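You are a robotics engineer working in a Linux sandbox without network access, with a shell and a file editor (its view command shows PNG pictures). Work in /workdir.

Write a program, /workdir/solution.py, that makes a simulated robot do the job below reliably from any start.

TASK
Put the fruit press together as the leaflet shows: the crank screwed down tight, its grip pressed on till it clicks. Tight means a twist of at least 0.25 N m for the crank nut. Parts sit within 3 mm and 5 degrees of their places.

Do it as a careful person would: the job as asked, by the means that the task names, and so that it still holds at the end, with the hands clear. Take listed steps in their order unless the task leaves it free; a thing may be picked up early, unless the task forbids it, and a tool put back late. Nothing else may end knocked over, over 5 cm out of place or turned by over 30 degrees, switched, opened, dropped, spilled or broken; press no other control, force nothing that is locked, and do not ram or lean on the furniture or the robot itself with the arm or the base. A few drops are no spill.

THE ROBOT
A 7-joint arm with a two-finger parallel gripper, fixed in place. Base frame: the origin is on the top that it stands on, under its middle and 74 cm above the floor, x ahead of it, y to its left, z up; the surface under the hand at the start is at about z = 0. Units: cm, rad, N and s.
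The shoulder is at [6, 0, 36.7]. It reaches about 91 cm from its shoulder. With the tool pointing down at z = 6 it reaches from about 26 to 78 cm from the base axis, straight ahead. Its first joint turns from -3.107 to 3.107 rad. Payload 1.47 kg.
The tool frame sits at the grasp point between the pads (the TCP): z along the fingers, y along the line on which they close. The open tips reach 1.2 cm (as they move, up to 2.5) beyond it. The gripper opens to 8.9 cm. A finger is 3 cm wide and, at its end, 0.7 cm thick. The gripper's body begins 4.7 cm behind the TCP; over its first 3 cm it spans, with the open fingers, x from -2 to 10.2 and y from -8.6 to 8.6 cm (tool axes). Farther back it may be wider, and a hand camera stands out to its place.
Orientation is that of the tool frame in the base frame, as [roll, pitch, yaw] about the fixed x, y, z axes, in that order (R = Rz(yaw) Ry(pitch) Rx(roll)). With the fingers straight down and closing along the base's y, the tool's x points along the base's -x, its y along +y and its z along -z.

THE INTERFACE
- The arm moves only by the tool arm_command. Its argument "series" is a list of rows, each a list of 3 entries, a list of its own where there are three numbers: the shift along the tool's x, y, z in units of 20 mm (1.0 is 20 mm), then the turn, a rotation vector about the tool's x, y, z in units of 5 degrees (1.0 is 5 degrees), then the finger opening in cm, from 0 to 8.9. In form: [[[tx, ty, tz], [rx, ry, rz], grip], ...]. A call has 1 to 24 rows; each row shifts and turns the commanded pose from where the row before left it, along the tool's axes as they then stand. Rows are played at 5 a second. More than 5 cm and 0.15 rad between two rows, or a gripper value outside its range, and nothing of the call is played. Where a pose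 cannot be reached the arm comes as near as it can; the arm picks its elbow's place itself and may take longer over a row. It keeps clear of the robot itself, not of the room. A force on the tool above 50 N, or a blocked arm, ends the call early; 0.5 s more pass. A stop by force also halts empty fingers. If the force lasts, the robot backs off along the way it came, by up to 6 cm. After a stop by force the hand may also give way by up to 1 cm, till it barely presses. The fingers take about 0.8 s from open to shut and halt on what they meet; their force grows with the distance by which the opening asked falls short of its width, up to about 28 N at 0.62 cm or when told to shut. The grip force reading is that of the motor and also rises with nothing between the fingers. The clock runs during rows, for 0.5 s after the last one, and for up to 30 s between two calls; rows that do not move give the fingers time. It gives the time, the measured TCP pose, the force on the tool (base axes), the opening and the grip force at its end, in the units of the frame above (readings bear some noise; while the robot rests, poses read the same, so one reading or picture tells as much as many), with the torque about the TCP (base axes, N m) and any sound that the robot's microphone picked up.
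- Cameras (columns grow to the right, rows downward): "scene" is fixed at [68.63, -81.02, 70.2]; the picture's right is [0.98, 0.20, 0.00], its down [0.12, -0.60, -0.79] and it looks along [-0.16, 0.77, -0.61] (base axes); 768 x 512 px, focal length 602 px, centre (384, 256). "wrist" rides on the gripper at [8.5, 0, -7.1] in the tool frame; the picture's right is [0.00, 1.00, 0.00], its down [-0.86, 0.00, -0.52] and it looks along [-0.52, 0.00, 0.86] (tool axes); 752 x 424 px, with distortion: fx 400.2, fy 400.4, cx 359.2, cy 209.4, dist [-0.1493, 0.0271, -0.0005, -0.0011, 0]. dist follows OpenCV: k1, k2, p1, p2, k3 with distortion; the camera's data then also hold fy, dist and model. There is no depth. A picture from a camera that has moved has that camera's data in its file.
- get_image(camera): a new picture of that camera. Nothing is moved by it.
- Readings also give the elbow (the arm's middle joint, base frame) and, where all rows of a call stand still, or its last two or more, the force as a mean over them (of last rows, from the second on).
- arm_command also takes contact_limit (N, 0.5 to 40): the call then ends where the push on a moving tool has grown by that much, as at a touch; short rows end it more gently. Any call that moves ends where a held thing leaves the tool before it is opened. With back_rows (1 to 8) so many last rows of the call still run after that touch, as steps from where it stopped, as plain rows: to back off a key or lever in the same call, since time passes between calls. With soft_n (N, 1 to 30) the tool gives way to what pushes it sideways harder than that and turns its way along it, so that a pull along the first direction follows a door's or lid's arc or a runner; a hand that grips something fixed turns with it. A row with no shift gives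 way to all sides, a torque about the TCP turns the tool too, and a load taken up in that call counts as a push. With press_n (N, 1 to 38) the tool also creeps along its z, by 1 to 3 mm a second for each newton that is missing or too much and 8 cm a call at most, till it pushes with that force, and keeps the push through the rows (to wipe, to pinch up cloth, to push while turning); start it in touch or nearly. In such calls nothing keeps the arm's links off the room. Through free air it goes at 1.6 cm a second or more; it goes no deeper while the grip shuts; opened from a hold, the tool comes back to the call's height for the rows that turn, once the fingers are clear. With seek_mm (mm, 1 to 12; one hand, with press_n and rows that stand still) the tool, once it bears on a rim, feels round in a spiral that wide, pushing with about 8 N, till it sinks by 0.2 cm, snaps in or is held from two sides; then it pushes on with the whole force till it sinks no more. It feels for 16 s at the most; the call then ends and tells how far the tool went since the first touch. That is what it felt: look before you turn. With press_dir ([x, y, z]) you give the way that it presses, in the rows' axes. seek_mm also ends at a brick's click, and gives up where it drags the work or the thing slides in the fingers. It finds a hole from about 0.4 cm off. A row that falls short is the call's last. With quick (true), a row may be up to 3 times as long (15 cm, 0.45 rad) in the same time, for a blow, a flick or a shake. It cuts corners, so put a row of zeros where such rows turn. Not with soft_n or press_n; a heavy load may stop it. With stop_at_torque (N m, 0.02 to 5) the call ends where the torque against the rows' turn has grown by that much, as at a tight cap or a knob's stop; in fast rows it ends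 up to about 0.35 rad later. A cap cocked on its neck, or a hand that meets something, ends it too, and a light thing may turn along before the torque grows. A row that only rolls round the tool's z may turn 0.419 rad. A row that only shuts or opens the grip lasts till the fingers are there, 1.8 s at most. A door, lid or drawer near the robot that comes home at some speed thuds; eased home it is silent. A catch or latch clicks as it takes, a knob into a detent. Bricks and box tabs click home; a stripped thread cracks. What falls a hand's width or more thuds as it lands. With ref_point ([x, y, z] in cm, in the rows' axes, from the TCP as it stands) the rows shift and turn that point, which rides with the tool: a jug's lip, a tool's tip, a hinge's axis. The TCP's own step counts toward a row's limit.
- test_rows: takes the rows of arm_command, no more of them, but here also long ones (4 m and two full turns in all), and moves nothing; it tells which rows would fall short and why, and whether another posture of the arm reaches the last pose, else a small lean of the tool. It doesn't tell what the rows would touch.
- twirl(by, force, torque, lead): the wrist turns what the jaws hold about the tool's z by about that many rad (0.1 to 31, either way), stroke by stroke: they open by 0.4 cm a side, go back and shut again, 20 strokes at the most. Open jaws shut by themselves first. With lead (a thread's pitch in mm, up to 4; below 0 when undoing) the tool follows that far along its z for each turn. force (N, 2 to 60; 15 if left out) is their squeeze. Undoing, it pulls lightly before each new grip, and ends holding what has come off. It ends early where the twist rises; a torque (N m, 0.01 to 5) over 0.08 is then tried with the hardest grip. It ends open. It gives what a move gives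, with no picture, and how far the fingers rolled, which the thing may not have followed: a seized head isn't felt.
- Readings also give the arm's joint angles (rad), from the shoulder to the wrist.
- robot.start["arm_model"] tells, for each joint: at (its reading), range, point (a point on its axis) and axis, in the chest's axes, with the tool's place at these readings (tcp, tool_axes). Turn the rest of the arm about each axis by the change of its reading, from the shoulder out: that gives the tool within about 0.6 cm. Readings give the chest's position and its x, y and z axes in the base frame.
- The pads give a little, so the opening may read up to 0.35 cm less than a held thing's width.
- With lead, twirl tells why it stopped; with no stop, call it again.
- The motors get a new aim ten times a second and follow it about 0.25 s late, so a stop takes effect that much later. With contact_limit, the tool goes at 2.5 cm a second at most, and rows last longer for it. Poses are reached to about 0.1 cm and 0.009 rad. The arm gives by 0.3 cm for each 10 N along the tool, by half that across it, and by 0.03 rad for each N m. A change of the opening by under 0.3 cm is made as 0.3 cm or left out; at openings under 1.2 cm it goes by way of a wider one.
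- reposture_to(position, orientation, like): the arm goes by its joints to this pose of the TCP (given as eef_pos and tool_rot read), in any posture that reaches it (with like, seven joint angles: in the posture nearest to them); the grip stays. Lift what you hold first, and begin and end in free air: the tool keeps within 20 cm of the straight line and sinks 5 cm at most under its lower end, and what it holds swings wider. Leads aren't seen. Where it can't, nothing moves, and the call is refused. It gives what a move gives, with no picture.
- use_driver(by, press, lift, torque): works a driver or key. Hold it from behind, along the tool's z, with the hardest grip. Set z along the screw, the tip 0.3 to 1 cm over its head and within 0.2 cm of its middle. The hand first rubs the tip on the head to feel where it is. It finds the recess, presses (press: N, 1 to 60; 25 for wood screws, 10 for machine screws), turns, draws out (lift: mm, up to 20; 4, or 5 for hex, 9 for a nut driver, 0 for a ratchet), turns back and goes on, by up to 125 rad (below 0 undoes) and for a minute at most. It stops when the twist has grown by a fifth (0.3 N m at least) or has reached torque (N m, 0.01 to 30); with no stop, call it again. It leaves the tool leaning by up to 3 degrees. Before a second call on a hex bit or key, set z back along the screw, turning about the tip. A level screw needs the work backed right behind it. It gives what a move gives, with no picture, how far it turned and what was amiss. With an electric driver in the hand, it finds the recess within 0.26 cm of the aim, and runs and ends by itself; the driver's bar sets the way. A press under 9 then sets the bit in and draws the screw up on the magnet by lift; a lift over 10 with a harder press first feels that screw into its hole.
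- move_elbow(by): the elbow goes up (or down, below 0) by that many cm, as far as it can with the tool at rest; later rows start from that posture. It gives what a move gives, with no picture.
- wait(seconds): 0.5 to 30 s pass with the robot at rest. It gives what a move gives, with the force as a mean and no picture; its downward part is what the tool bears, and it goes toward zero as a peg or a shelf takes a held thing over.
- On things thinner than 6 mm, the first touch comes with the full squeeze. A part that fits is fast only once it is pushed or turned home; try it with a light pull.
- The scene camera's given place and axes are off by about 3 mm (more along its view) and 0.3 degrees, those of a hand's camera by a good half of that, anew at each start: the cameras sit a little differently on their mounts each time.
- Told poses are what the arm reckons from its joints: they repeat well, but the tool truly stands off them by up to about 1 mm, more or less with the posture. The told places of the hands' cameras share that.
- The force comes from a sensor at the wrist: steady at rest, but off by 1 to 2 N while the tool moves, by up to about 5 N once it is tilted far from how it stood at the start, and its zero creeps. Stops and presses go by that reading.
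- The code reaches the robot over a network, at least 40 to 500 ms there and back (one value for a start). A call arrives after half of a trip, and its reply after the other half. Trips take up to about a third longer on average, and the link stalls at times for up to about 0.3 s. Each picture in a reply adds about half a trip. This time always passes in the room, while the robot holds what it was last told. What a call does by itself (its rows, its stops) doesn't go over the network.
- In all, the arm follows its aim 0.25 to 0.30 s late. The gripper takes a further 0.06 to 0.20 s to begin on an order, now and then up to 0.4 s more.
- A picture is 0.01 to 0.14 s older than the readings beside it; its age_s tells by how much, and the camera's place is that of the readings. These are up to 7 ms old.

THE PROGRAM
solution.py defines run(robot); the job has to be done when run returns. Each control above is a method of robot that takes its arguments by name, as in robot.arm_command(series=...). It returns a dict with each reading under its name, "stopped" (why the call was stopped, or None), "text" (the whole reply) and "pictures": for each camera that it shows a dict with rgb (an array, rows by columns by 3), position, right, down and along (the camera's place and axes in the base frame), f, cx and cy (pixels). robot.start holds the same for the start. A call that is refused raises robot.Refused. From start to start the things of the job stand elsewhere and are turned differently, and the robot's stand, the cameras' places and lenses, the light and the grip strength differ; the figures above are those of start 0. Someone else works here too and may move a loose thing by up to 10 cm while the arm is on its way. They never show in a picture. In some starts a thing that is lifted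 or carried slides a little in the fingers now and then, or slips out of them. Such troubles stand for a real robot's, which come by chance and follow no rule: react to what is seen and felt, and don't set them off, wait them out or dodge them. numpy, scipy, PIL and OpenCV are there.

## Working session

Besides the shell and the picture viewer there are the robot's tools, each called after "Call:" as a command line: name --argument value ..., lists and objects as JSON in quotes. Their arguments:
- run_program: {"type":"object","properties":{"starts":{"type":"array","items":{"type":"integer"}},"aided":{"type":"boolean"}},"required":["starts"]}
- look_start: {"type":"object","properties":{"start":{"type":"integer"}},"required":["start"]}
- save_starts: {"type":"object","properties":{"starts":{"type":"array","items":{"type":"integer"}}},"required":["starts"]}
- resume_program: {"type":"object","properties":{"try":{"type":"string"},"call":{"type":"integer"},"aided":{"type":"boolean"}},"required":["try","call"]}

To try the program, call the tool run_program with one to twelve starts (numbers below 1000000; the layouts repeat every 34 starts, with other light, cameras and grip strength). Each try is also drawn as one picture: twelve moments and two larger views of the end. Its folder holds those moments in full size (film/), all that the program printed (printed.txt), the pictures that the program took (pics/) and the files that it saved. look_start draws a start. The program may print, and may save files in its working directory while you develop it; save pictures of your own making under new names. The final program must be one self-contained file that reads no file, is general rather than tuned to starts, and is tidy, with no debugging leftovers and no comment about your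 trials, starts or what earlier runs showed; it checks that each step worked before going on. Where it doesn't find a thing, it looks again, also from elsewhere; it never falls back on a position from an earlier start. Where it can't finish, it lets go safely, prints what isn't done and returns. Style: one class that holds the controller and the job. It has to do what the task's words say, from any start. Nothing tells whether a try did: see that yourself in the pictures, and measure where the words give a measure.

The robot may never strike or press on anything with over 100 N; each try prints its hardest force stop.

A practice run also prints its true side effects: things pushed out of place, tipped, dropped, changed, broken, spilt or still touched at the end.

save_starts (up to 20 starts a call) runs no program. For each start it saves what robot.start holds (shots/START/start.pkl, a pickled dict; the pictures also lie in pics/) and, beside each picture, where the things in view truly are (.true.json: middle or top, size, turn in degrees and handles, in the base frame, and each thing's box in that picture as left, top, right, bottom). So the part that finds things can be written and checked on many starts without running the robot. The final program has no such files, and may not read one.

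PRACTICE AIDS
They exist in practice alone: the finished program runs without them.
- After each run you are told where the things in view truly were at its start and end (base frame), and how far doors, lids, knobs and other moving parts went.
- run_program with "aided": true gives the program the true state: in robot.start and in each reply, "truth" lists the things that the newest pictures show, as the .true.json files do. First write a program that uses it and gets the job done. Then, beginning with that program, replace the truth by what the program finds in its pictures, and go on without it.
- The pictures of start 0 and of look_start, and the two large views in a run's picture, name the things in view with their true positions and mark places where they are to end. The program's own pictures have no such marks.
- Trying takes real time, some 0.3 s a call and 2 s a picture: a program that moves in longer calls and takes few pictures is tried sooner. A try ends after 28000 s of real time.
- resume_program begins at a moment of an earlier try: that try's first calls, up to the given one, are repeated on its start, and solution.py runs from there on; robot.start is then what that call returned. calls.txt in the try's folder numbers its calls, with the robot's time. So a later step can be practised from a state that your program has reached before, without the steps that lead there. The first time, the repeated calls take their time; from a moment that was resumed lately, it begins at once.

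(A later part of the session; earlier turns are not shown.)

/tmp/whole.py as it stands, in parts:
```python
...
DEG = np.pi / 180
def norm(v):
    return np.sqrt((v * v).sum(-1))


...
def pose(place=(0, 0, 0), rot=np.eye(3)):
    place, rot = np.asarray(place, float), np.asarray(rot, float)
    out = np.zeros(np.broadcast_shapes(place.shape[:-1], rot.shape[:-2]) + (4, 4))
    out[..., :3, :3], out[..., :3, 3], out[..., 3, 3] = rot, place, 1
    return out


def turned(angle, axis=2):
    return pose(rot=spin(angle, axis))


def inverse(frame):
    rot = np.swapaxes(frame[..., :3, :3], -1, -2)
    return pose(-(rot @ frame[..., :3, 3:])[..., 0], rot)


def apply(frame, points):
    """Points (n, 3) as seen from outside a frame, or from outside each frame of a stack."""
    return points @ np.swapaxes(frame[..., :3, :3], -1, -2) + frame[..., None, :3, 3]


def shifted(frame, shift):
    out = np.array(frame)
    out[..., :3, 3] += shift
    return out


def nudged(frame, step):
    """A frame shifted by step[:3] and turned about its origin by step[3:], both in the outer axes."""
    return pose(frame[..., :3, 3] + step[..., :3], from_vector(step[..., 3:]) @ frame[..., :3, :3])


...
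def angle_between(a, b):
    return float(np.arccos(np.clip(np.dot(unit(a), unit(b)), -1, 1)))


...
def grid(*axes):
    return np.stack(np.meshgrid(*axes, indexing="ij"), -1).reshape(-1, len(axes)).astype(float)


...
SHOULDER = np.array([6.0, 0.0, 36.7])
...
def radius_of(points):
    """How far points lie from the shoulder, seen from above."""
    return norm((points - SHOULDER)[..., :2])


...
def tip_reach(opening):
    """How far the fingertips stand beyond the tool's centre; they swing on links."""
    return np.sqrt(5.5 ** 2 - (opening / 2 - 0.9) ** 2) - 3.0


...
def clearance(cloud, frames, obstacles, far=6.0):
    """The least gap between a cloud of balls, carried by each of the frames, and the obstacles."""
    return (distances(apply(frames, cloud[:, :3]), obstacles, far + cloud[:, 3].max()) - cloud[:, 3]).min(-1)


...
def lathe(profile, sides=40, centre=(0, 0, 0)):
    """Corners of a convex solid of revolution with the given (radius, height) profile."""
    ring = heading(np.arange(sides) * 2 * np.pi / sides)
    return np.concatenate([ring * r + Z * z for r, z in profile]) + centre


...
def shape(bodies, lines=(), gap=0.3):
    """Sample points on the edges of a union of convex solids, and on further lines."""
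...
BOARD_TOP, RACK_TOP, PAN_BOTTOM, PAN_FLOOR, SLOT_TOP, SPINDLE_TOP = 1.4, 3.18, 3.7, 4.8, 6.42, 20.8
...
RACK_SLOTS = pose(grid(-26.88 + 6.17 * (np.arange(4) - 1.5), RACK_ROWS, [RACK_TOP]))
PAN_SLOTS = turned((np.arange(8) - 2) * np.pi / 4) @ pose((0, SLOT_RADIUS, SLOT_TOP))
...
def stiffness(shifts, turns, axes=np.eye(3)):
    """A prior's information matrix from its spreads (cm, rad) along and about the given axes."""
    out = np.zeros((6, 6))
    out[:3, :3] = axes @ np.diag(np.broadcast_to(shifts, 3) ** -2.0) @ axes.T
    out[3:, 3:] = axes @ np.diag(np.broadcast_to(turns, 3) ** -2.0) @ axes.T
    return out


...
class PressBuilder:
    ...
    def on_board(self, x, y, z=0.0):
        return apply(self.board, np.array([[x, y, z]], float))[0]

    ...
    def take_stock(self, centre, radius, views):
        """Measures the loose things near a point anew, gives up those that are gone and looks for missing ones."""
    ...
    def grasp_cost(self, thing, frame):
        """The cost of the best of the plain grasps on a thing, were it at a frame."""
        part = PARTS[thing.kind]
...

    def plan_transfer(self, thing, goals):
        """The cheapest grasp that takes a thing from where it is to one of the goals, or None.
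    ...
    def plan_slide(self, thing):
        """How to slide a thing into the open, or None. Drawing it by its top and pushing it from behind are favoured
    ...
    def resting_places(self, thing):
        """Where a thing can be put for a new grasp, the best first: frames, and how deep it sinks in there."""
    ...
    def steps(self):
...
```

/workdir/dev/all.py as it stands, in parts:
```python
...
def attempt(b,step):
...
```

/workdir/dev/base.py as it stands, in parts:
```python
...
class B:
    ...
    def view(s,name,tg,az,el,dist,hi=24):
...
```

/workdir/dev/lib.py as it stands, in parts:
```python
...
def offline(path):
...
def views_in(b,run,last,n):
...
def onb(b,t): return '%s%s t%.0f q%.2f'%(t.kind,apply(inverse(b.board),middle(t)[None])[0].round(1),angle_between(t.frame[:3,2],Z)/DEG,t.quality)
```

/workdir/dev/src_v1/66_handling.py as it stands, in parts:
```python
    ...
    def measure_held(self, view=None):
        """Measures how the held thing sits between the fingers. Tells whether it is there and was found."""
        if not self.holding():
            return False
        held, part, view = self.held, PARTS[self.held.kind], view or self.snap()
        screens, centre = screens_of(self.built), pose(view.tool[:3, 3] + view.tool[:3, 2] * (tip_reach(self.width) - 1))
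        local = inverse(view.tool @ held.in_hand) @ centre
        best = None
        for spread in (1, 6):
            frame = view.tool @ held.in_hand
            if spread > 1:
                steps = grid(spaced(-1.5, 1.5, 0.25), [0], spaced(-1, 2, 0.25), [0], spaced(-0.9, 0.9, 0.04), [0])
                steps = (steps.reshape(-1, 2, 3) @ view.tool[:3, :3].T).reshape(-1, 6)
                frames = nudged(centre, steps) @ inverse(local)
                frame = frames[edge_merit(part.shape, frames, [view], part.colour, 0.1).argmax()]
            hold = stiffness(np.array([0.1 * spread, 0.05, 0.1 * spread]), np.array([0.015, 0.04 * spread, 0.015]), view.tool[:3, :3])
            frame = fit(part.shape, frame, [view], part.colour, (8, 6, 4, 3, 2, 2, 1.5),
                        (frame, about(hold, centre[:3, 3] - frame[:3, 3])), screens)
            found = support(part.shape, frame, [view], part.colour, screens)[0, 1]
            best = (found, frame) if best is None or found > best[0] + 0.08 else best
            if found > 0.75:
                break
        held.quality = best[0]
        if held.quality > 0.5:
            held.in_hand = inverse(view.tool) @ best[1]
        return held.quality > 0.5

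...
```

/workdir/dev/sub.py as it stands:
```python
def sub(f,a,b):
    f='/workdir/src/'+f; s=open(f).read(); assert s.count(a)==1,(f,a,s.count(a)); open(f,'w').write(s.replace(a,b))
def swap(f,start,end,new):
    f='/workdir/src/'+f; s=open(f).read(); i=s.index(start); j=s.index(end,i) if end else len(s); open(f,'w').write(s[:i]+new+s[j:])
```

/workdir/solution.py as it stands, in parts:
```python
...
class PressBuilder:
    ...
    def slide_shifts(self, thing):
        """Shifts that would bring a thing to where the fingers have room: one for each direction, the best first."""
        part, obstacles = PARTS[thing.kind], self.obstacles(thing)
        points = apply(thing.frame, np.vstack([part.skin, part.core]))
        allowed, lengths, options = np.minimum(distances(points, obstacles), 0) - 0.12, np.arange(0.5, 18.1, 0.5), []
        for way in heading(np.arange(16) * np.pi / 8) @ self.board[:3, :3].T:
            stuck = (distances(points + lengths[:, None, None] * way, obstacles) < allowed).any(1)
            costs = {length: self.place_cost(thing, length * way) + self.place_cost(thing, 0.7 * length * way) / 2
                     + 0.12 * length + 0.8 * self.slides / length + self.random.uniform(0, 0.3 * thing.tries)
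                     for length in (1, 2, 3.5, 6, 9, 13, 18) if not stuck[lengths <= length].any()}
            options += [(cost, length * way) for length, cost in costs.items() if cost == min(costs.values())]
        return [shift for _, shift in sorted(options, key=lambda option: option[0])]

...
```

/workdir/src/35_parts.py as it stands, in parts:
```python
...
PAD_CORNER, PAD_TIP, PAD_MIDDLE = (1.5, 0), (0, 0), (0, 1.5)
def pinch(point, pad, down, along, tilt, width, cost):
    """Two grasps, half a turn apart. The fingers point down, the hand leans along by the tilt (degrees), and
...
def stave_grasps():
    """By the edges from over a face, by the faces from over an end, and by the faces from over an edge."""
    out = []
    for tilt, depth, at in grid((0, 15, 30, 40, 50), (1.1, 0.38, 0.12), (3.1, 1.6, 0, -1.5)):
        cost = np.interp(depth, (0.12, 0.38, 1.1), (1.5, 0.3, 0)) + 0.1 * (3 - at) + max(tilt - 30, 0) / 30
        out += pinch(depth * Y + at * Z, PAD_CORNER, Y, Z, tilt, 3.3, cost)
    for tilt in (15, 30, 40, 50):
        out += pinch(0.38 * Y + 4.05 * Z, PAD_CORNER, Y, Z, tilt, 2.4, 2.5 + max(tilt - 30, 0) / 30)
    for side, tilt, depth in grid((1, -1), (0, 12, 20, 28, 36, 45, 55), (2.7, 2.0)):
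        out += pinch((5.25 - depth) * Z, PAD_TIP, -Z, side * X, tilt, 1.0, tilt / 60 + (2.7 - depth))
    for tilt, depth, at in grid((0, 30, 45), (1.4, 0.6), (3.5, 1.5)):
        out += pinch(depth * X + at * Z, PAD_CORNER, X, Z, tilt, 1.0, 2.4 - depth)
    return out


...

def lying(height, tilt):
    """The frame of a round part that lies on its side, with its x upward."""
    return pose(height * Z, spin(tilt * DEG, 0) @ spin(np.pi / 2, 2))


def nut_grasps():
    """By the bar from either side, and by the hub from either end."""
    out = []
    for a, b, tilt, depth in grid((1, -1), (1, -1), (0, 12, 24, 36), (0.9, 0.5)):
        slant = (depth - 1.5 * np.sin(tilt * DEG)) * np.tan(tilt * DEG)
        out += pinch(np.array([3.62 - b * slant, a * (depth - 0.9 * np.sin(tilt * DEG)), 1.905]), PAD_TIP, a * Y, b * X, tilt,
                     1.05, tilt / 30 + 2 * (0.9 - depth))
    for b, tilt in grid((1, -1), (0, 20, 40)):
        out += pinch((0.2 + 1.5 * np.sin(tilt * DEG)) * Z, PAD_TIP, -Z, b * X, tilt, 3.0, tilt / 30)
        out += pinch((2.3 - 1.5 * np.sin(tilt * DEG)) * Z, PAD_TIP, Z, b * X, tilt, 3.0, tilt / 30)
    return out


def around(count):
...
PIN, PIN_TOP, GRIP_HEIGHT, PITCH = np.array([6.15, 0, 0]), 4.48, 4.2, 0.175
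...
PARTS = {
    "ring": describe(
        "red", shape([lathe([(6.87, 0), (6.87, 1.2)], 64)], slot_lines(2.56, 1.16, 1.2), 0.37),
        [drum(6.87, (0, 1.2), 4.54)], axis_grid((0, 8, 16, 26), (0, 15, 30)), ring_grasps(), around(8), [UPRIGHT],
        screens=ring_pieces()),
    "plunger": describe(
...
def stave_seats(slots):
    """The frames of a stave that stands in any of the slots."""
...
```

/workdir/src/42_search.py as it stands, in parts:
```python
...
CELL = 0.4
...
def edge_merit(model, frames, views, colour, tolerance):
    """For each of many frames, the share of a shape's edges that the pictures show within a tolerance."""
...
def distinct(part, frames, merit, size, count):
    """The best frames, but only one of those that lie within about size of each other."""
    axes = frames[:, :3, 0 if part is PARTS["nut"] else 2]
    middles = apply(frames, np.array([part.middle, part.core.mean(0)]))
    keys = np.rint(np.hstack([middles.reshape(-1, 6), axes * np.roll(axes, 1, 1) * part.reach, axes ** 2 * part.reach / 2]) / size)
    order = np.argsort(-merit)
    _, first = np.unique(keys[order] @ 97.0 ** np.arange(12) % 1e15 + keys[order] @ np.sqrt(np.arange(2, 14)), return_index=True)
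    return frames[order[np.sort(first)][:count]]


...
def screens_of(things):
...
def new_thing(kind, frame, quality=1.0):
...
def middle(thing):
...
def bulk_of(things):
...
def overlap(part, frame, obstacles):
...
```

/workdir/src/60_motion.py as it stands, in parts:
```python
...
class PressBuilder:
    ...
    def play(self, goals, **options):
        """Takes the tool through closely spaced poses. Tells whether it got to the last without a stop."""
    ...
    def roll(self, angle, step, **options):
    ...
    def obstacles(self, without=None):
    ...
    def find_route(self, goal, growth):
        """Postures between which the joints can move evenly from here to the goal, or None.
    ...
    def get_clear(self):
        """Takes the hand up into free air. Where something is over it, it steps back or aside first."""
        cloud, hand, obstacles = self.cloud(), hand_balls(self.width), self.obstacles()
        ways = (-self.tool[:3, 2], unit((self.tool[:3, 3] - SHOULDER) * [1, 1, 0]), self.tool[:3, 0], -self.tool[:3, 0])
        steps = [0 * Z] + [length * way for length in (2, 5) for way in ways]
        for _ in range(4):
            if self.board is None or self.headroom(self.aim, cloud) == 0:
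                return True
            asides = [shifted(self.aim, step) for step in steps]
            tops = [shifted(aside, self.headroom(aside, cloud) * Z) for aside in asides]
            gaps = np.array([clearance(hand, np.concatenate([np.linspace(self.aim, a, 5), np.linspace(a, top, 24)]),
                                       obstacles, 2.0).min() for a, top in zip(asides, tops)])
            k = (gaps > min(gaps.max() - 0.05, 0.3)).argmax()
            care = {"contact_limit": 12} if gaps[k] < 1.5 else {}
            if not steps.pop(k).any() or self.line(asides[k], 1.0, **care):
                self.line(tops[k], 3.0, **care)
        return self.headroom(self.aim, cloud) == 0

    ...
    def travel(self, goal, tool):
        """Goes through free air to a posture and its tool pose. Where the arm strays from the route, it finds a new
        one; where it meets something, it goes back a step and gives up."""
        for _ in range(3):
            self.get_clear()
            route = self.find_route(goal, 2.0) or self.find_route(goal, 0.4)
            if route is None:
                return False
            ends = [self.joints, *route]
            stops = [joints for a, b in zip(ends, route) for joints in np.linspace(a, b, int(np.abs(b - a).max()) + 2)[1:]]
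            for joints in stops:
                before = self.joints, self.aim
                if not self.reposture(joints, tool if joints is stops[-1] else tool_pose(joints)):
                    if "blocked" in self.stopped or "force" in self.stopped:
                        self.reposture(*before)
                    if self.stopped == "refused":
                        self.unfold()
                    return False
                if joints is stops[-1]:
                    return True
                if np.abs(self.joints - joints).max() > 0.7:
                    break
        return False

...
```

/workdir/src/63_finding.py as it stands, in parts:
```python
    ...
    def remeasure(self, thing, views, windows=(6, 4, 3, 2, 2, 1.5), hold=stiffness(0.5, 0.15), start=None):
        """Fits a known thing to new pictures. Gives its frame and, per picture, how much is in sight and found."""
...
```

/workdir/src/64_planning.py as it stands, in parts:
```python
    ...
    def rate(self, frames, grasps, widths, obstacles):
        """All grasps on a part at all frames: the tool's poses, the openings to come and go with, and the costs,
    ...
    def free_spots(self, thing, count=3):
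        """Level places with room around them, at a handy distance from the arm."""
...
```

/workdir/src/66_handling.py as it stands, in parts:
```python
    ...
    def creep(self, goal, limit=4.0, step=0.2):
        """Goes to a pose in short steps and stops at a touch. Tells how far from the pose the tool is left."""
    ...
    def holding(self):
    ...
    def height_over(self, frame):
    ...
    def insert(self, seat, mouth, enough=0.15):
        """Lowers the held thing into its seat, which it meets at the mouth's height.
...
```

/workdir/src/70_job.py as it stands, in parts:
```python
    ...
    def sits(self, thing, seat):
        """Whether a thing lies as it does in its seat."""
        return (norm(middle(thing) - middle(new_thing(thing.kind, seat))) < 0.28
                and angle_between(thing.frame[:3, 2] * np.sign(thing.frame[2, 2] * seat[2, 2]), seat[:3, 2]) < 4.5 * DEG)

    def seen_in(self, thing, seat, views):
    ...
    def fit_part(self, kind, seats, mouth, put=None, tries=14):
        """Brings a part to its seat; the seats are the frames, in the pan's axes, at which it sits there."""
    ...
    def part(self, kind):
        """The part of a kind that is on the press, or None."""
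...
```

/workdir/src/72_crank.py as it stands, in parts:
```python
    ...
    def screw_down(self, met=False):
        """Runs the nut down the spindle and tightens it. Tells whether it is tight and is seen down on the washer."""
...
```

```bash
cd /workdir && python3 - <<'E'
exec(open('/workdir/dev/sub.py').read())
sub('60_motion.py','''            route = self.find_route(goal, 2.0) or self.find_route(goal, 0.4)
''','''            route = next(filter(None, (self.find_route(goal, growth) for growth in (2.0, 2.0, 1.0, 0.4, 0.4))), None)
''')
E
./build.sh; cat src/10_geometry.py src/44_board.py; sed -n 1,62p src/30_shapes.py; python3 - <<'E'
import ast,re,collections
s=open('/workdir/solution.py').read(); t=ast.parse(s)
names=[n.name for n in ast.walk(t) if isinstance(n,(ast.FunctionDef,ast.ClassDef))]
for n in t.body:
    if isinstance(n,ast.Assign):
        names+=[x.id for tg in n.targets for x in ast.walk(tg) if isinstance(x,ast.Name)]
print('unused',[n for n in set(names) if len(re.findall(r'\b'+n+r'\b',s))<2])
print('dups',[n for n,c in collections.Counter(names).items() if c>1])
L=[len(l) for l in s.split('\n')]; print(max(L),sum(l>120 for l in L),sum(l>130 for l in L))
print([n.name for n in t.body if isinstance(n,ast.ClassDef)])
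E
which black ruff pyflakes autopep8 yapf 2>/dev/null
```

```text
2444 solution.py
"""Puts the fruit press together: eight staves, ring, plunger, spacer, washer, crank nut and grip.

Every part is found by fitting its shape to pictures, is measured again in the fingers, is put on under
force control and is then looked at in its place. Lengths are in cm, poses are 4 x 4 matrices.
"""
from types import SimpleNamespace as Record

import cv2
import numpy as np
from scipy.optimize import least_squares
from scipy.spatial import ConvexHull
from scipy.spatial.transform import Rotation

# ---------------------------------------------------------------------------------------------- geometry

X, Y, Z = np.eye(3)
DEG = np.pi / 180


def norm(v):
    return np.sqrt((v * v).sum(-1))


def unit(v):
    v = np.asarray(v, float)
    return v / (norm(v)[..., None] + 1e-12)


def spin(angle, axis):
    """Rotations by an angle, or an array of angles, about the axis with the given index."""
    angle = np.asarray(angle, float)
    i, j = (axis + 1) % 3, (axis + 2) % 3
    rot = np.zeros(angle.shape + (3, 3))
    rot[..., axis, axis] = 1
    rot[..., i, i] = rot[..., j, j] = np.cos(angle)
    rot[..., j, i] = np.sin(angle)
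    rot[..., i, j] = -np.sin(angle)
    return rot


def from_vector(vector):
    return Rotation.from_rotvec(vector).as_matrix()


def to_vector(rot):
    return Rotation.from_matrix(rot).as_rotvec()


def swing(a, b):
    """The least rotation that takes direction a to direction b."""
    axis = np.cross(a, b)
    return from_vector(unit(axis) * np.arctan2(norm(axis), np.dot(a, b)))


def pose(place=(0, 0, 0), rot=np.eye(3)):
    place, rot = np.asarray(place, float), np.asarray(rot, float)
    out = np.zeros(np.broadcast_shapes(place.shape[:-1], rot.shape[:-2]) + (4, 4))
    out[..., :3, :3], out[..., :3, 3], out[..., 3, 3] = rot, place, 1
    return out


def turned(angle, axis=2):
    return pose(rot=spin(angle, axis))


def inverse(frame):
    rot = np.swapaxes(frame[..., :3, :3], -1, -2)
    return pose(-(rot @ frame[..., :3, 3:])[..., 0], rot)


def apply(frame, points):
    """Points (n, 3) as seen from outside a frame, or from outside each frame of a stack."""
    return points @ np.swapaxes(frame[..., :3, :3], -1, -2) + frame[..., None, :3, 3]


def shifted(frame, shift):
    out = np.array(frame)
    out[..., :3, 3] += shift
    return out


def nudged(frame, step):
    """A frame shifted by step[:3] and turned about its origin by step[3:], both in the outer axes."""
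    return pose(frame[..., :3, 3] + step[..., :3], from_vector(step[..., 3:]) @ frame[..., :3, :3])


def difference(frame, origin):
    """The step that nudges origin to frame."""
    return np.concatenate([frame[:3, 3] - origin[:3, 3], to_vector(frame[:3, :3] @ origin[:3, :3].T)])


def between(start, goal, step, turn):
    """Evenly spaced frames from after the start up to the goal."""
    way = difference(goal, start)
    count = int(max(norm(way[:3]) / step, norm(way[3:]) / turn)) + 1
    return [nudged(start, way * (k + 1) / count) for k in range(count)]


def angle_between(a, b):
    return float(np.arccos(np.clip(np.dot(unit(a), unit(b)), -1, 1)))


def ramp(values, zero, one):
    return np.clip((values - zero) / (one - zero), 0, 1)


def heading(angle):
    angle = np.asarray(angle, float)
    return np.stack([np.cos(angle), np.sin(angle), 0 * angle], -1)


def grid(*axes):
    return np.stack(np.meshgrid(*axes, indexing="ij"), -1).reshape(-1, len(axes)).astype(float)


def spaced(low, high, gap):
    return np.linspace(low, high, max(2, int(np.ceil((high - low) / gap - 1e-9)) + 1))


def find_pan(views):
    """Roughly where the pan's axis meets the table, from its red disc; None if no picture shows it."""
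    disc = np.vstack([lathe([(r, SLOT_TOP)], count) for r, count in ((1.5, 6), (3.5, 12), (6, 12), (8.5, 16))])
    places = grid(np.arange(-60, 90), np.arange(-80, 80), [0])
    reds = np.max([look_up(view, colour_mask(view, "red"), places[:, None] + disc, 0).mean(1) for view in views], 0)
    best = (reds > reds.max() - 0.02) & (norm(places - places[reds.argmax()]) < 4)
    return places[best].mean(0) if reds.max() > 0.8 else None


def paleness(frames, rim, outward, views):
    """For each frame, how much paler the pictures are just inside a rim than just outside it."""
    merit = 0
    for view in views:
        logs = np.log(cv2.GaussianBlur(view.light, (0, 0), 1.5) + 0.02)
        inner, outer = (look_up(view, 2 * logs[..., 1] - logs[..., 0], apply(frames, rim + k * outward)) for k in (-1, 1))
        merit = merit + np.nan_to_num(np.clip(inner - outer, -0.3, 0.3)).mean(1)
    return merit


def best_fit(model, frames, merit, views, screens=()):
    """Fits a level shape from the most promising frames. Gives the best result and how well its edges match."""
    hold = stiffness(np.array([2, 2, 0.1]), np.array([0.005, 0.005, 0.2]))
    fits = [fit(model, frame, views, None, (10, 8, 6, 4, 3, 2), (frame, hold), screens)
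            for frame in frames[np.argsort(-merit)[:5]]]
    found = [support(model, frame, views, None, screens, 3).prod(1).max() for frame in fits]
    return fits[np.argmax(found)], max(found)


def find_board(pan, views):
    """The board's frame. It lies about the pan, with the spout's side toward the robot."""
    guesses = grid((-1.5, 0, 1.5), (-1.5, 0, 1.5), np.arange(0, 360, 1.5) * DEG)
    frames = pose(pan + guesses * [1, 1, 0], spin(guesses[:, 2], 2))
    frames = frames[apply(inverse(frames), SHOULDER[None])[:, 0, 1] < 0]
    sides = [(grid(spaced(-40, 40, 3), [y], [1]), way * Y) for y, way in zip(BOARD_BOX[1], (-1, 1))]
    sides += [(grid([x], spaced(-11, 16, 3), [1]), way * X) for x, way in zip(BOARD_BOX[0], (-1, 1))]
    rim, outward = np.vstack([s for s, _ in sides]), np.vstack([way + 0 * s for s, way in sides])
    return best_fit(BOARD, frames, paleness(frames, rim, 2 * outward, views), views, [(PAN_SOLIDS, pose(pan))])


def find_leaflet(board, views):
    """The leaflet's frame. It stands behind the board."""
    guesses = grid(np.arange(-45, 45.1, 1.5), np.arange(16, 32.1, 1.0), np.arange(-20, 21, 5) * DEG)
    frames = board @ pose(guesses * [1, 1, 0], spin(guesses[:, 2], 2))
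    rim = spread_out(LEAFLET.points, 40)
    outward = np.cross(LEAFLET.tangents[rim], LEAFLET.n1[rim])
    return best_fit(LEAFLET, frames, paleness(frames, LEAFLET.points[rim], outward, views), views)


def fit_pan(board, view):
    """The pan's frame as one close picture shows it, and how well its edges match."""
    steps = grid(spaced(-1.5, 1.5, 0.25), spaced(-1.5, 1.5, 0.25), (-0.4, 0, 0.4), [0], [0], (-0.03, 0, 0.03))
    frames = nudged(board, steps)
    frame = frames[edge_merit(PAN, frames, [view], None, 0.2).argmax()]
    frame = fit(PAN, frame, [view], windows=(5, 4, 3, 2, 2, 1.5))
    return frame, support(PAN, frame, [view])[0, 1]


def calibrate(board, cameras, pans):
    """The board's frame and the error of the camera's mount that make the pan stand still in all pictures."""
    marks = np.vstack([lathe([(7, SLOT_TOP)], 4), [[0, 0, SPINDLE_TOP]]])
    seen = apply(inverse(cameras) @ pans, marks)

    def frames(values):
        return nudged(board, values[:6] * [1, 1, 1, 0, 0, 1]), nudged(np.eye(4), values[6:])

    def misses(values):
        frame, error = frames(values)
        return np.concatenate([(apply(cameras @ error, seen) - apply(frame, marks)).ravel() / 0.1, [frame[2, 3] / 0.03],
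                               values[3:5], values[6:9] / 0.2, values[9:] / 0.003])

    board = pose(board[:3, 3], spin(np.arctan2(board[1, 0], board[0, 0]), 2))
    return frames(least_squares(misses, np.zeros(12), loss="soft_l1", f_scale=1.5).x)


def board_colour(spots, views):
    """The colour of the bare board, from spots on it of which some are covered or shaded."""
    colours = []
    for view in views:
        pixels, depth = project(view, spots)
        colours.append(sample(view.light, pixels)[in_picture(view, pixels, depth)])
    colours = np.concatenate(colours)
    greenness = np.log((colours[:, 1] + 0.02) / (colours[:, 0] + 0.02))
    colours = colours[(greenness > np.percentile(greenness, 40)) & (colours[:, 1] > np.percentile(colours[:, 1], 45))]
    return np.median(colours, 0)


# ------------------------------------------------------------------------------------------------ shapes


def lathe(profile, sides=40, centre=(0, 0, 0)):
    """Corners of a convex solid of revolution with the given (radius, height) profile."""
    ring = heading(np.arange(sides) * 2 * np.pi / sides)
    return np.concatenate([ring * r + Z * z for r, z in profile]) + centre


def bevelled_disc(radius, height, bevel):
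    return lathe([(radius - bevel, 0), (radius, bevel), (radius, height - bevel), (radius - bevel, height)])


def bevelled_box(sides, bevel):
    return np.vstack([grid(*(np.array(sides) + np.outer(inward, (bevel, -bevel)))) for inward in 1 - np.eye(3)])


def solid(corners):
    """A convex solid: its corners, its planes and its edges (ends, both normals, whether it is a crease)."""
    hull = ConvexHull(corners)
    edges = []
    for i, (face, neighbours) in enumerate(zip(hull.simplices, hull.neighbors)):
        for k, j in enumerate(neighbours):
            n1, n2 = hull.equations[i, :3], hull.equations[j, :3]
            if j > i and n1 @ n2 < 1 - 1e-7:
                a, b = corners[np.delete(face, k)]
                edges.append((a, b, n1, n2, n1 @ n2 < 0.8))
    centre = (corners.min(0) + corners.max(0)) / 2
    return Record(corners=corners, planes=np.unique(hull.equations.round(6), axis=0), edges=edges,
                  centre=centre, radius=norm(corners - centre).max())


def outline(corners, normal):
    """Edges of a closed line on a face; they are seen whenever that face is."""
    return [(a, b, normal, normal, True) for a, b in zip(corners, np.roll(corners, -1, 0))]


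def circle(radius, height, normal=Z, sides=24):
    return outline(lathe([(radius, height)], sides), normal)


def rectangle(frame, length, width, normal=Z):
    corners = np.array([[-1, -1, 0], [1, -1, 0], [1, 1, 0], [-1, 1, 0]]) * [length / 2, width / 2, 0]
    return outline(apply(frame, corners), normal)


def shape(bodies, lines=(), gap=0.3):
    """Sample points on the edges of a union of convex solids, and on further lines."""
    solids = [solid(corners) for corners in bodies]
    rows = []
    for owner, edges in [(s, s.edges) for s in solids] + [(None, lines)]:
        others = [s for s in solids if owner is not None and s is not owner]
        for a, b, n1, n2, crease in edges:
            count = max(1, int(round(norm(b - a) / gap)))
            for point in a + (b - a) * (np.arange(count)[:, None] + 0.5) / count:
                if all((s.planes[:, :3] @ point + s.planes[:, 3]).max() > 0.02 for s in others):
                    rows.append(np.concatenate([point, unit(b - a), n1, n2, [crease, norm(b - a) / count]]))
    rows = np.array(rows)
    return Record(solids=solids, points=rows[:, :3], tangents=rows[:, 3:6], n1=rows[:, 6:9], n2=rows[:, 9:12],
                  crease=rows[:, 12] > 0, length=rows[:, 13])


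unused ['run', '__init__']
dups []
141 54 8
['PressBuilder']
```

```bash
cd /workdir && awk 'length>120 {print FILENAME":"FNR": "$0}' src/*.py | sed 's#^src/##'
```

```text
20_arm.py:171:                       balls(np.linspace([4, 0, -11.8], [7.6, 0, -9.4], 4), 1.0), balls(grid([0], [-4.8, 4.8], [-16.4]), 1.3)])
33_fixtures.py:30:             drum(9.8, (PAN_BOTTOM, PAN_FLOOR)), drum(0.6, (PAN_BOTTOM, SPINDLE_TOP)), block((-0.8, 0.8), (-12.6, -9), (2.4, 5)),
33_fixtures.py:40: LEAFLET = shape([], rectangle(LEAFLET_SHEET @ pose((0, 0, 14.75), spin(np.pi / 2, 0)), 42, 29.5, -LEAFLET_SHEET[:3, 1]), 0.8)
33_fixtures.py:45: STAND_SOLIDS = [solid(grid((-15, 13.4), (-13.4, 22), (7, 10))), solid(lathe([(6, 10), (6, 42)], 12, (*SHOULDER[:2], 0)))]
35_parts.py:14:     rings = [euler_grid(np.arange(0, 360, 360 / max(1, round(24 * np.sin(tilt * DEG)))), [tilt], rolls) for tilt in tilts]
35_parts.py:27:     return [(pose(place, np.column_stack([x, np.cross(approach, x), approach])), width, cost) for x in (sideways, -sideways)]
35_parts.py:75:     return sum((pinch(length / 2 * Z - depth * X + min(1.5, 0.1 / np.tan(max(tilt, 1) * DEG)) * side * Y, PAD_CORNER, -X,
35_parts.py:89:         out += pinch(np.array([3.62 - b * slant, a * (depth - 0.9 * np.sin(tilt * DEG)), 1.905]), PAD_TIP, a * Y, b * X, tilt,
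35_parts.py:143:         "iron", shape([lathe([(1.5, 0), (1.5, 2.52)]), bevelled_box(CRANK_BAR, 0.14), lathe([(0.36, 2.3), (0.36, PIN_TOP)], 24, PIN)],
35_parts.py:148:         nut_grasps(), around(1), [pose(1.48 * Z, spin(side * np.pi / 2, 0) @ spin(-side * 0.1, 2)) for side in (1, -1)]),
35_parts.py:152:         round_grasps(3.4, [(h, PAD_CORNER, t, t / 30 + 3 * h) for h in (0.12, 0.3) for t in (0, 10, 20, 32, 45, 56, 66)],
35_parts.py:155:         "brown", shape([lathe([(0.89, 0), (0.89, 2.23)]), lathe([(0.89, 2.13), (1.3, 2.7), (1.28, 3.8), (1.05, 4.12), (0.75, GRIP_HEIGHT)])],
35_parts.py:158:         round_grasps(2.6, [(2.2, PAD_CORNER, t, 0.0) for t in (0, 15)] + [(4.0, PAD_CORNER, t, 0.5) for t in (120, 135, 150)],
35_parts.py:163:                       np.vstack([grid((-1.2, 1.2), (-0.5, 0.5), (-4.85, 4.85)), grid((-1, 1), (-0.3, 0.3), (-5.25, 5.25))])]),
35_parts.py:171: CRANK = joined([(PARTS[kind].shape, PARTS[kind].screens, frame) for kind, frame in (("nut", UPRIGHT), ("grip", GRIP_SEAT))])
40_vision.py:54:                  "oak": lambda: [ramp(yellow, 0.2, 0.27), ramp(red - 0.4 * yellow, -0.03, 0.03), ramp(red - yellow, 0.1, 0.02)],
40_vision.py:56:                  "brown": lambda: [ramp(red, 0.14, 0.2), ramp(red - yellow, 0, 0.05), ramp(red - 2.5 * yellow, 0.22, 0.1),
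42_search.py:40:         pixels, along, depth = pixels[:, :len(index)], pixels[:, len(index):] - pixels[:, :len(index)], depth[:, :len(index)]
42_search.py:70:     keys = np.rint(np.hstack([middles.reshape(-1, 6), axes * np.roll(axes, 1, 1) * part.reach, axes ** 2 * part.reach / 2]) / size)
42_search.py:72:     _, first = np.unique(keys[order] @ 97.0 ** np.arange(12) % 1e15 + keys[order] @ np.sqrt(np.arange(2, 14)), return_index=True)
42_search.py:98:         fill = cells[np.clip(np.rint((apply(frames, part.core) - origin) / CELL).astype(int) @ strides, 0, len(cells) - 1)]
44_board.py:15:         inner, outer = (look_up(view, 2 * logs[..., 1] - logs[..., 0], apply(frames, rim + k * outward)) for k in (-1, 1))
60_motion.py:57:                 rows.append([(step[:3, 3] / 2).tolist(), (to_vector(step[:3, :3]) / DEG / 5).tolist(), float(self.opening)])
60_motion.py:60:             if ended or "press_n" in options or norm(self.tool[:3, 3] - self.aim[:3, 3]) > 0.3 + 0.035 * norm(self.force):
60_motion.py:104:         return np.vstack([rough_hand_balls(self.width), balls(apply(self.held.in_hand, PARTS[self.held.kind].skin), 0.2)])
60_motion.py:131:             return all((self.leeway(path[k::3], cloud, obstacles) > np.minimum(needed[k::3], AIR)).all() for k in range(3))
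60_motion.py:143:             some = start + self.random.uniform(0, 1, (200, 1)) * (goal - start) + self.random.normal(0, spread, (200, 7))
60_motion.py:207:             stops = [joints for a, b in zip(ends, route) for joints in np.linspace(a, b, int(np.abs(b - a).max()) + 2)[1:]]
62_looking.py:43:         costs += 0.06 * (norm((tools @ self.mount)[:, :3, 3] - target) - distance) + self.random.uniform(0, 0.25, len(costs))
63_finding.py:16:         return sorted((thing for thing in self.loose if thing.kind == kind and not thing.sure), key=lambda thing: thing.quality)
63_finding.py:41:             if overlap(PARTS[thing.kind], thing.frame, bulk_of(other for other in self.loose if other is not thing)) > 0.3:
63_finding.py:117:         frames = nudged(self.pan, grid(spaced(-11, 11, 0.6), spaced(-11, 11, 0.6), [0], [0], [0], spaced(-0.3, 0.3, 0.1)))
63_finding.py:120:         frame, _, found = max((self.fit_press(model, frame, views, hold) for frame in frames), key=lambda result: result[2])
63_finding.py:122:             for thing in self.built + [thing for thing in self.loose if norm((middle(thing) - self.pan[:3, 3])[:2]) < 9]:
64_planning.py:66:         return (part.costs[plain] + self.rate(frames, part.grasps[plain], part.widths[plain], self.obstacles(thing))[2]).min()
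64_planning.py:77:         picks, puts = [column[:, index] for column in picks], self.rate(goals, part.grasps[index], part.widths[index], obstacles)
64_planning.py:106:             if clearance(hand, way, obstacles, 1.0).min() < 0.15 or clearance(hand, way[:30], bulk_of([thing])).min() < -0.1:
64_planning.py:137:         points, farthest = apply(thing.frame, np.vstack([part.skin, part.core])), max(radius_of(middle(thing)) + 0.3, 77)
64_planning.py:169:         others = [o for o in self.obstacles(thing) if o.frame[2, 3] + (np.abs(o.frame[2, :3]) @ o.size) > BOARD_TOP + 0.3
64_planning.py:186:             goals = stave_seats(np.concatenate([self.board @ RACK_SLOTS, self.pan @ PAN_SLOTS[:4 if first_half_open else 8]]))
66_handling.py:14:         frame, (share, found) = self.remeasure(thing, [view], (12, 8, 6, 4, 3, 2, 2), stiffness(np.array([0.4, 0.4, 0.05]), 0.03, axes))
66_handling.py:22:         if self.creep(tool @ pose(-0.8 * Z), 6.0, 0.45) > 0 or all(self.creep(tool, step=0.16) > 0.35 for _ in range(2)):
66_handling.py:64:         screens, centre = screens_of(self.built), pose(view.tool[:3, 3] + view.tool[:3, 2] * (tip_reach(self.width) - 1))
66_handling.py:68:             return np.mean([support(part.shape, frame, [view], colour, screens)[0, 1] for colour in (None, None, part.colour)])
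66_handling.py:74:                 frames = nudged(centre, (steps.reshape(-1, 2, 3) @ view.tool[:3, :3].T).reshape(-1, 6)) @ inverse(centre) @ known
66_handling.py:75:                 frame = frames[sum(edge_merit(part.shape, frames, [view], colour, 0.1) for colour in (None, part.colour)).argmax()]
66_handling.py:76:             hold = stiffness(np.array([0.1 * spread, 0.05, 0.1 * spread]), np.array([0.015, 0.04 * spread, 0.015]), view.tool[:3, :3])
66_handling.py:156:         tools = (pose(self.free_spots(self.held) + height * Z)[:, None] @ around(8) @ turned(np.pi, 0)).reshape(-1, 4, 4)
66_handling.py:189:         step = np.concatenate([np.clip(0.04 * push, -0.15, 0.15) * [1, 1, 0] + 0.2 * Z, np.clip(0.08 * twist, -0.025, 0.025)])
70_job.py:76:                 and angle_between(thing.frame[:3, 2] * np.sign(thing.frame[2, 2] * seat[2, 2]), seat[:3, 2]) < 4.5 * DEG)
70_job.py:108:             if visit and (self.insert(visit.seat, mouth) or self.holding() and self.height_over(visit.seat) < mouth - 0.9):
70_job.py:130:             seats = [stave_seats(slot[None]) for slot in sorted(slots, key=lambda slot: norm((self.pan @ slot)[:3, 3] - SHOULDER))]
72_crank.py:6:         return self.play(shifted(pose(place) @ turned(angle * shares) @ pose(-place) @ self.aim, rise * shares[:, None] * Z))
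72_crank.py:115:         return (self.part("nut") or self.fit_part("nut", pose(SPINDLE_TOP * Z) @ around(24), 0.0, self.put_nut)) and self.screw_down()
```

```bash
cd /workdir && cp -r src /tmp/src_before && python3 - <<'E'
exec(open('/workdir/dev/sub.py').read())
sub('42_search.py','''        pixels, along, depth = pixels[:, :len(index)], pixels[:, len(index):] - pixels[:, :len(index)], depth[:, :len(index)]
''','''        (pixels, ahead), depth = np.split(pixels, 2, 1), depth[:, :len(index)]
        along = ahead - pixels
''')
sub('60_motion.py','''            if ended or "press_n" in options or norm(self.tool[:3, 3] - self.aim[:3, 3]) > 0.3 + 0.035 * norm(self.force):
''','''            astray = norm(self.tool[:3, 3] - self.aim[:3, 3]) > 0.3 + 0.035 * norm(self.force)
            if ended or astray or "press_n" in options:
''')
sub('60_motion.py','''            some = start + self.random.uniform(0, 1, (200, 1)) * (goal - start) + self.random.normal(0, spread, (200, 7))
''','''            some = start + self.random.uniform(0, 1, (200, 1)) * (goal - start)
            some += self.random.normal(0, spread, (200, 7))
''')
sub('62_looking.py','''        costs += 0.06 * (norm((tools @ self.mount)[:, :3, 3] - target) - distance) + self.random.uniform(0, 0.25, len(costs))
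''','''        costs += 0.06 * (norm((tools @ self.mount)[:, :3, 3] - target) - distance)
        costs += self.random.uniform(0, 0.25, len(costs))
''')
sub('63_finding.py','''            if overlap(PARTS[thing.kind], thing.frame, bulk_of(other for other in self.loose if other is not thing)) > 0.3:
''','''            others = bulk_of(other for other in self.loose if other is not thing)
            if overlap(PARTS[thing.kind], thing.frame, others) > 0.3:
''')
sub('63_finding.py','''            for thing in self.built + [thing for thing in self.loose if norm((middle(thing) - self.pan[:3, 3])[:2]) < 9]:
''','''            in_pan = [thing for thing in self.loose if norm((middle(thing) - self.pan[:3, 3])[:2]) < 9]
            for thing in self.built + in_pan:
''')
sub('64_planning.py','''        return (part.costs[plain] + self.rate(frames, part.grasps[plain], part.widths[plain], self.obstacles(thing))[2]).min()
''','''        costs = self.rate(frames, part.grasps[plain], part.widths[plain], self.obstacles(thing))[2]
        return (part.costs[plain] + costs).min()
''')
sub('64_planning.py','''        picks, puts = [column[:, index] for column in picks], self.rate(goals, part.grasps[index], part.widths[index], obstacles)
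''','''        picks = [column[:, index] for column in picks]
        puts = self.rate(goals, part.grasps[index], part.widths[index], obstacles)
''')
sub('64_planning.py','''            if clearance(hand, way, obstacles, 1.0).min() < 0.15 or clearance(hand, way[:30], bulk_of([thing])).min() < -0.1:
''','''            if (clearance(hand, way, obstacles, 1.0).min() < 0.15
                    or clearance(hand, way[:30], bulk_of([thing])).min() < -0.1):
''')
sub('64_planning.py','''        points, farthest = apply(thing.frame, np.vstack([part.skin, part.core])), max(radius_of(middle(thing)) + 0.3, 77)
''','''        points = apply(thing.frame, np.vstack([part.skin, part.core]))
        farthest = max(radius_of(middle(thing)) + 0.3, 77)
''')
sub('64_planning.py','''            goals = stave_seats(np.concatenate([self.board @ RACK_SLOTS, self.pan @ PAN_SLOTS[:4 if first_half_open else 8]]))
''','''            slots = PAN_SLOTS[:4] if first_half_open else PAN_SLOTS
            goals = stave_seats(np.concatenate([self.board @ RACK_SLOTS, self.pan @ slots]))
''')
sub('66_handling.py','''        frame, (share, found) = self.remeasure(thing, [view], (12, 8, 6, 4, 3, 2, 2), stiffness(np.array([0.4, 0.4, 0.05]), 0.03, axes))
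''','''        hold = stiffness(np.array([0.4, 0.4, 0.05]), 0.03, axes)
        frame, (share, found) = self.remeasure(thing, [view], (12, 8, 6, 4, 3, 2, 2), hold)
''')
sub('66_handling.py','''        if self.creep(tool @ pose(-0.8 * Z), 6.0, 0.45) > 0 or all(self.creep(tool, step=0.16) > 0.35 for _ in range(2)):
''','''        if (self.creep(tool @ pose(-0.8 * Z), 6.0, 0.45) > 0
                or all(self.creep(tool, step=0.16) > 0.35 for _ in range(2))):
''')
sub('66_handling.py','''        screens, centre = screens_of(self.built), pose(view.tool[:3, 3] + view.tool[:3, 2] * (tip_reach(self.width) - 1))
''','''        screens = screens_of(self.built)
        centre = pose(view.tool[:3, 3] + view.tool[:3, 2] * (tip_reach(self.width) - 1))
''')
sub('66_handling.py','''                frames = nudged(centre, (steps.reshape(-1, 2, 3) @ view.tool[:3, :3].T).reshape(-1, 6)) @ inverse(centre) @ known
                frame = frames[sum(edge_merit(part.shape, frames, [view], colour, 0.1) for colour in (None, part.colour)).argmax()]
''','''                steps = (steps.reshape(-1, 2, 3) @ view.tool[:3, :3].T).reshape(-1, 6)
                frames = nudged(centre, steps) @ inverse(centre) @ known
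                merit = sum(edge_merit(part.shape, frames, [view], colour, 0.1) for colour in (None, part.colour))
                frame = frames[merit.argmax()]
''')
sub('66_handling.py','''        tools = (pose(self.free_spots(self.held) + height * Z)[:, None] @ around(8) @ turned(np.pi, 0)).reshape(-1, 4, 4)
''','''        spots = pose(self.free_spots(self.held) + height * Z)
        tools = (spots[:, None] @ around(8) @ turned(np.pi, 0)).reshape(-1, 4, 4)
''')
sub('70_job.py','''        return (norm(middle(thing) - middle(new_thing(thing.kind, seat))) < 0.28
                and angle_between(thing.frame[:3, 2] * np.sign(thing.frame[2, 2] * seat[2, 2]), seat[:3, 2]) < 4.5 * DEG)
''','''        lean = angle_between(thing.frame[:3, 2] * np.sign(thing.frame[2, 2] * seat[2, 2]), seat[:3, 2])
        return norm(middle(thing) - middle(new_thing(thing.kind, seat))) < 0.28 and lean < 4.5 * DEG
''')
sub('70_job.py','''            if visit and (self.insert(visit.seat, mouth) or self.holding() and self.height_over(visit.seat) < mouth - 0.9):
''','''            if visit and (self.insert(visit.seat, mouth)
                          or self.holding() and self.height_over(visit.seat) < mouth - 0.9):
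''')
sub('70_job.py','''        for _ in range(4):
            seats = [stave_seats(slot[None]) for slot in sorted(slots, key=lambda slot: norm((self.pan @ slot)[:3, 3] - SHOULDER))]
''','''        slots = sorted(slots, key=lambda slot: radius_of((self.pan @ slot)[:3, 3]))
        for _ in range(4):
            seats = [stave_seats(slot[None]) for slot in slots]
''')
sub('72_crank.py','''        return self.play(shifted(pose(place) @ turned(angle * shares) @ pose(-place) @ self.aim, rise * shares[:, None] * Z))
''','''        goals = pose(place) @ turned(angle * shares) @ pose(-place) @ self.aim
        return self.play(shifted(goals, rise * shares[:, None] * Z))
''')
sub('72_crank.py','''        return (self.part("nut") or self.fit_part("nut", pose(SPINDLE_TOP * Z) @ around(24), 0.0, self.put_nut)) and self.screw_down()
''','''        seats = pose(SPINDLE_TOP * Z) @ around(24)
        return (self.part("nut") or self.fit_part("nut", seats, 0.0, self.put_nut)) and self.screw_down()
''')
sub('35_parts.py','''        "brown", shape([lathe([(0.89, 0), (0.89, 2.23)]), lathe([(0.89, 2.13), (1.3, 2.7), (1.28, 3.8), (1.05, 4.12), (0.75, GRIP_HEIGHT)])],
''','''        "brown", shape([lathe([(0.89, 0), (0.89, 2.23)]),
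                        lathe([(0.89, 2.13), (1.3, 2.7), (1.28, 3.8), (1.05, 4.12), (0.75, GRIP_HEIGHT)])],
''')
sub('42_search.py','''        fill = cells[np.clip(np.rint((apply(frames, part.core) - origin) / CELL).astype(int) @ strides, 0, len(cells) - 1)]
''','''        places = np.rint((apply(frames, part.core) - origin) / CELL).astype(int) @ strides
        fill = cells[np.clip(places, 0, len(cells) - 1)]
''')
swap('42_search.py','    keys = np.rint(np.hstack([middles','    return frames[order','''    keys = np.hstack([middles.reshape(-1, 6), axes * np.roll(axes, 1, 1) * part.reach, axes ** 2 * part.reach / 2])
    order = np.argsort(-merit)
    keys = np.rint(keys[order] / size)
    _, first = np.unique(keys @ 97.0 ** np.arange(12) % 1e15 + keys @ np.sqrt(np.arange(2, 14)), return_index=True)
''')
E
cat > dev/wrap.py <<'E'
import glob,io,tokenize,ast
W=120
def whole(): return ''.join(open(f).read() for f in sorted(glob.glob('/workdir/src/[0-9]*.py')))
before=ast.dump(ast.parse(whole()))
for f in sorted(glob.glob('/workdir/src/[0-9]*.py')):
    skip=set()
    while True:
        s=open(f).read(); L=s.split('\n'); bad=[i for i,l in enumerate(L) if len(l)>W and l not in skip]
        if not bad: break
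        i=bad[0]; l=L[i]; stack=[]; c=[]; toks=[]
        g=tokenize.generate_tokens(io.StringIO('if 1:\n'*0+s).readline)
        try:
            for t in g: toks.append(t)
        except Exception: pass
        for k,t in enumerate(toks):
            if t.start[0]==i+1 and stack:
                ind=stack[-1]
                if t.string==',' and t.end[1]<len(l): c.append((len(stack),0,t.end[1],ind))
                if t.string in('for','if','and','or') and t.start[1]>ind+5: c.append((len(stack),-1,t.start[1],ind))
                if t.string in('+',) and t.start[1]>ind+5: c.append((len(stack),1,t.start[1],ind))
            if t.type==tokenize.OP and t.string in '([{':
                nx=toks[k+1]; stack.append(toks[k+2].start[1] if nx.type==tokenize.NL else t.end[1])
            if t.type==tokenize.OP and t.string in ')]}': stack.pop()
        c=[x for x in c if len(l[:x[2]].rstrip())<=W and x[3]+len(l[x[2]:].strip())<=W and x[2]>40 and len(l[x[2]:].strip())>6]
        if not c: print('cannot',f,i+1,l); skip.add(l); continue
        d,_,p,ind=min(c,key=lambda x:(x[0],x[1],-x[2]))
        L[i:i+1]=[l[:p].rstrip(),' '*ind+l[p:].strip()]; open(f,'w').write('\n'.join(L)); print(L[i][-40:],'|',L[i+1].strip()[:60])
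assert before==ast.dump(ast.parse(whole()))
E
python3 dev/wrap.py; ./build.sh
```

```text
[4, 0, -11.8], [7.6, 0, -9.4], 4), 1.0), | balls(grid([0], [-4.8, 4.8], [-16.4]), 1.3)])
), drum(0.6, (PAN_BOTTOM, SPINDLE_TOP)), | block((-0.8, 0.8), (-12.6, -9), (2.4, 5)),
, 14.75), spin(np.pi / 2, 0)), 42, 29.5, | -LEAFLET_SHEET[:3, 1]), 0.8)
rid((-15, 13.4), (-13.4, 22), (7, 10))), | solid(lathe([(6, 10), (6, 42)], 12, (*SHOULDER[:2], 0)))]
 * np.sin(tilt * DEG)))), [tilt], rolls) | for tilt in tilts]
(approach, x), approach])), width, cost) | for x in (sideways, -sideways)]
 np.tan(max(tilt, 1) * DEG)) * side * Y, | PAD_CORNER, -X,
n(tilt * DEG)), 1.905]), PAD_TIP, a * Y, | b * X, tilt,
 2.52)]), bevelled_box(CRANK_BAR, 0.14), | lathe([(0.36, 2.3), (0.36, PIN_TOP)], 24, PIN)],
 * np.pi / 2, 0) @ spin(-side * 0.1, 2)) | for side in (1, -1)]),
 t, t / 30 + 3 * h) for h in (0.12, 0.3) | for t in (0, 10, 20, 32, 45, 56, 66)],
2, PAD_CORNER, t, 0.0) for t in (0, 15)] | + [(4.0, PAD_CORNER, t, 0.5) for t in (120, 135, 150)],
-1.2, 1.2), (-0.5, 0.5), (-4.85, 4.85)), | grid((-1, 1), (-0.3, 0.3), (-5.25, 5.25))])]),
kind].shape, PARTS[kind].screens, frame) | for kind, frame in (("nut", UPRIGHT), ("grip", GRIP_SEAT))])
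, ramp(red - 0.4 * yellow, -0.03, 0.03), | ramp(red - yellow, 0.1, 0.02)],
0.14, 0.2), ramp(red - yellow, 0, 0.05), | ramp(red - 2.5 * yellow, 0.22, 0.1),
., 0], apply(frames, rim + k * outward)) | for k in (-1, 1))
ector(step[:3, :3]) / DEG / 5).tolist(), | float(self.opening)])
np.vstack([rough_hand_balls(self.width), | balls(apply(self.held.in_hand, PARTS[self.held.kind].skin), 
) > np.minimum(needed[k::3], AIR)).all() | for k in range(3))
s = [joints for a, b in zip(ends, route) | for joints in np.linspace(a, b, int(np.abs(b - a).max()) + 2
 thing.kind == kind and not thing.sure), | key=lambda thing: thing.quality)
6), spaced(-11, 11, 0.6), [0], [0], [0], | spaced(-0.3, 0.3, 0.1)))
rame, views, hold) for frame in frames), | key=lambda result: result[2])
hers = [o for o in self.obstacles(thing) | if o.frame[2, 3] + (np.abs(o.frame[2, :3]) @ o.size) > BOARD
e, frame, [view], colour, screens)[0, 1] | for colour in (None, None, part.colour)])
np.array([0.015, 0.04 * spread, 0.015]), | view.tool[:3, :3])
ush, -0.15, 0.15) * [1, 1, 0] + 0.2 * Z, | np.clip(0.08 * twist, -0.025, 0.025)])
2496 solution.py
```

```bash
cd /workdir && python3 - <<'E'
exec(open('/workdir/dev/sub.py').read())
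swap('35_parts.py','    return sum((pinch(length / 2','\n\ndef lying','''    out = []
    for side, tilt in grid((1, -1), (0, 15, 30, 45)):
        beyond = min(1.5, 0.1 / np.tan(max(tilt, 1) * DEG))
        point = length / 2 * Z - depth * X + beyond * side * Y
        out += pinch(point, PAD_CORNER, -X, side * Y, tilt, length, 2 + tilt / 40)
    return out
''')
swap('35_parts.py','        out += pinch(np.array([3.62','    for b, tilt in grid((1, -1), (0, 20, 40))','''        point = np.array([3.62 - b * slant, a * (depth - 0.9 * np.sin(tilt * DEG)), 1.905])
        out += pinch(point, PAD_TIP, a * Y, b * X, tilt, 1.05, tilt / 30 + 2 * (0.9 - depth))
''')
E
python3 - <<'E'
import glob,numpy as np
def load(d):
    g={}; exec(''.join(open(f).read() for f in sorted(glob.glob(d+'/[0-9]*.py'))),g); return g
a,b=load('/tmp/src_before'),load('/workdir/src')
print([np.allclose(a['PARTS'][k].grasps,b['PARTS'][k].grasps) and np.allclose(a['PARTS'][k].costs,b['PARTS'][k].costs) for k in a['PARTS']])
E
cat > /tmp/t.py <<'E'
exec(open('/workdir/dev/lib.py').read())
run='039_start33'
b=offline(glob.glob(f'/workdir/runs/{run}/state_s1_*.pkl')[0])
vs=views_in(b,run,18,4); b.take_stock(b.on_board(-26,4,2),29,vs); print([onb(b,t) for t in b.loose])
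t=b.loose[-1]; print(b.plan_slide(t) is not None, b.grasp_cost(t,t.frame), b.plan_transfer(t,next(b.resting_places(t))[0]) is not None)
E
python3 /tmp/t.py; ./build.sh spy.py all.py
```

```text
[True, True, True, True, True, True, True]
['ring[-3.   1.1  7.6] t2 q0.54', 'washer[-23.2  -3.8   1.9] t1 q0.91', 'grip[-17.3 -11.5   2.6] t80 q0.90', 'stave[-12.9  -0.4   2. ] t90 q0.92', 'stave[-16.1  21.7   5.4] t0 q0.91', 'stave[-45.9   4.4   2.2] t83 q0.91', 'stave[-35.6  -2.6   1.9] t90 q0.88', 'stave[-30.   -0.7   1.9] t90 q0.88', 'stave[-30.1  13.1   3.7] t90 q0.84', 'stave[-39.8  16.7   2. ] t90 q0.84', 'stave[-34.3   7.1   3. ] t98 q0.78']
True 2.3073945754343232 False
2620 solution.py
```

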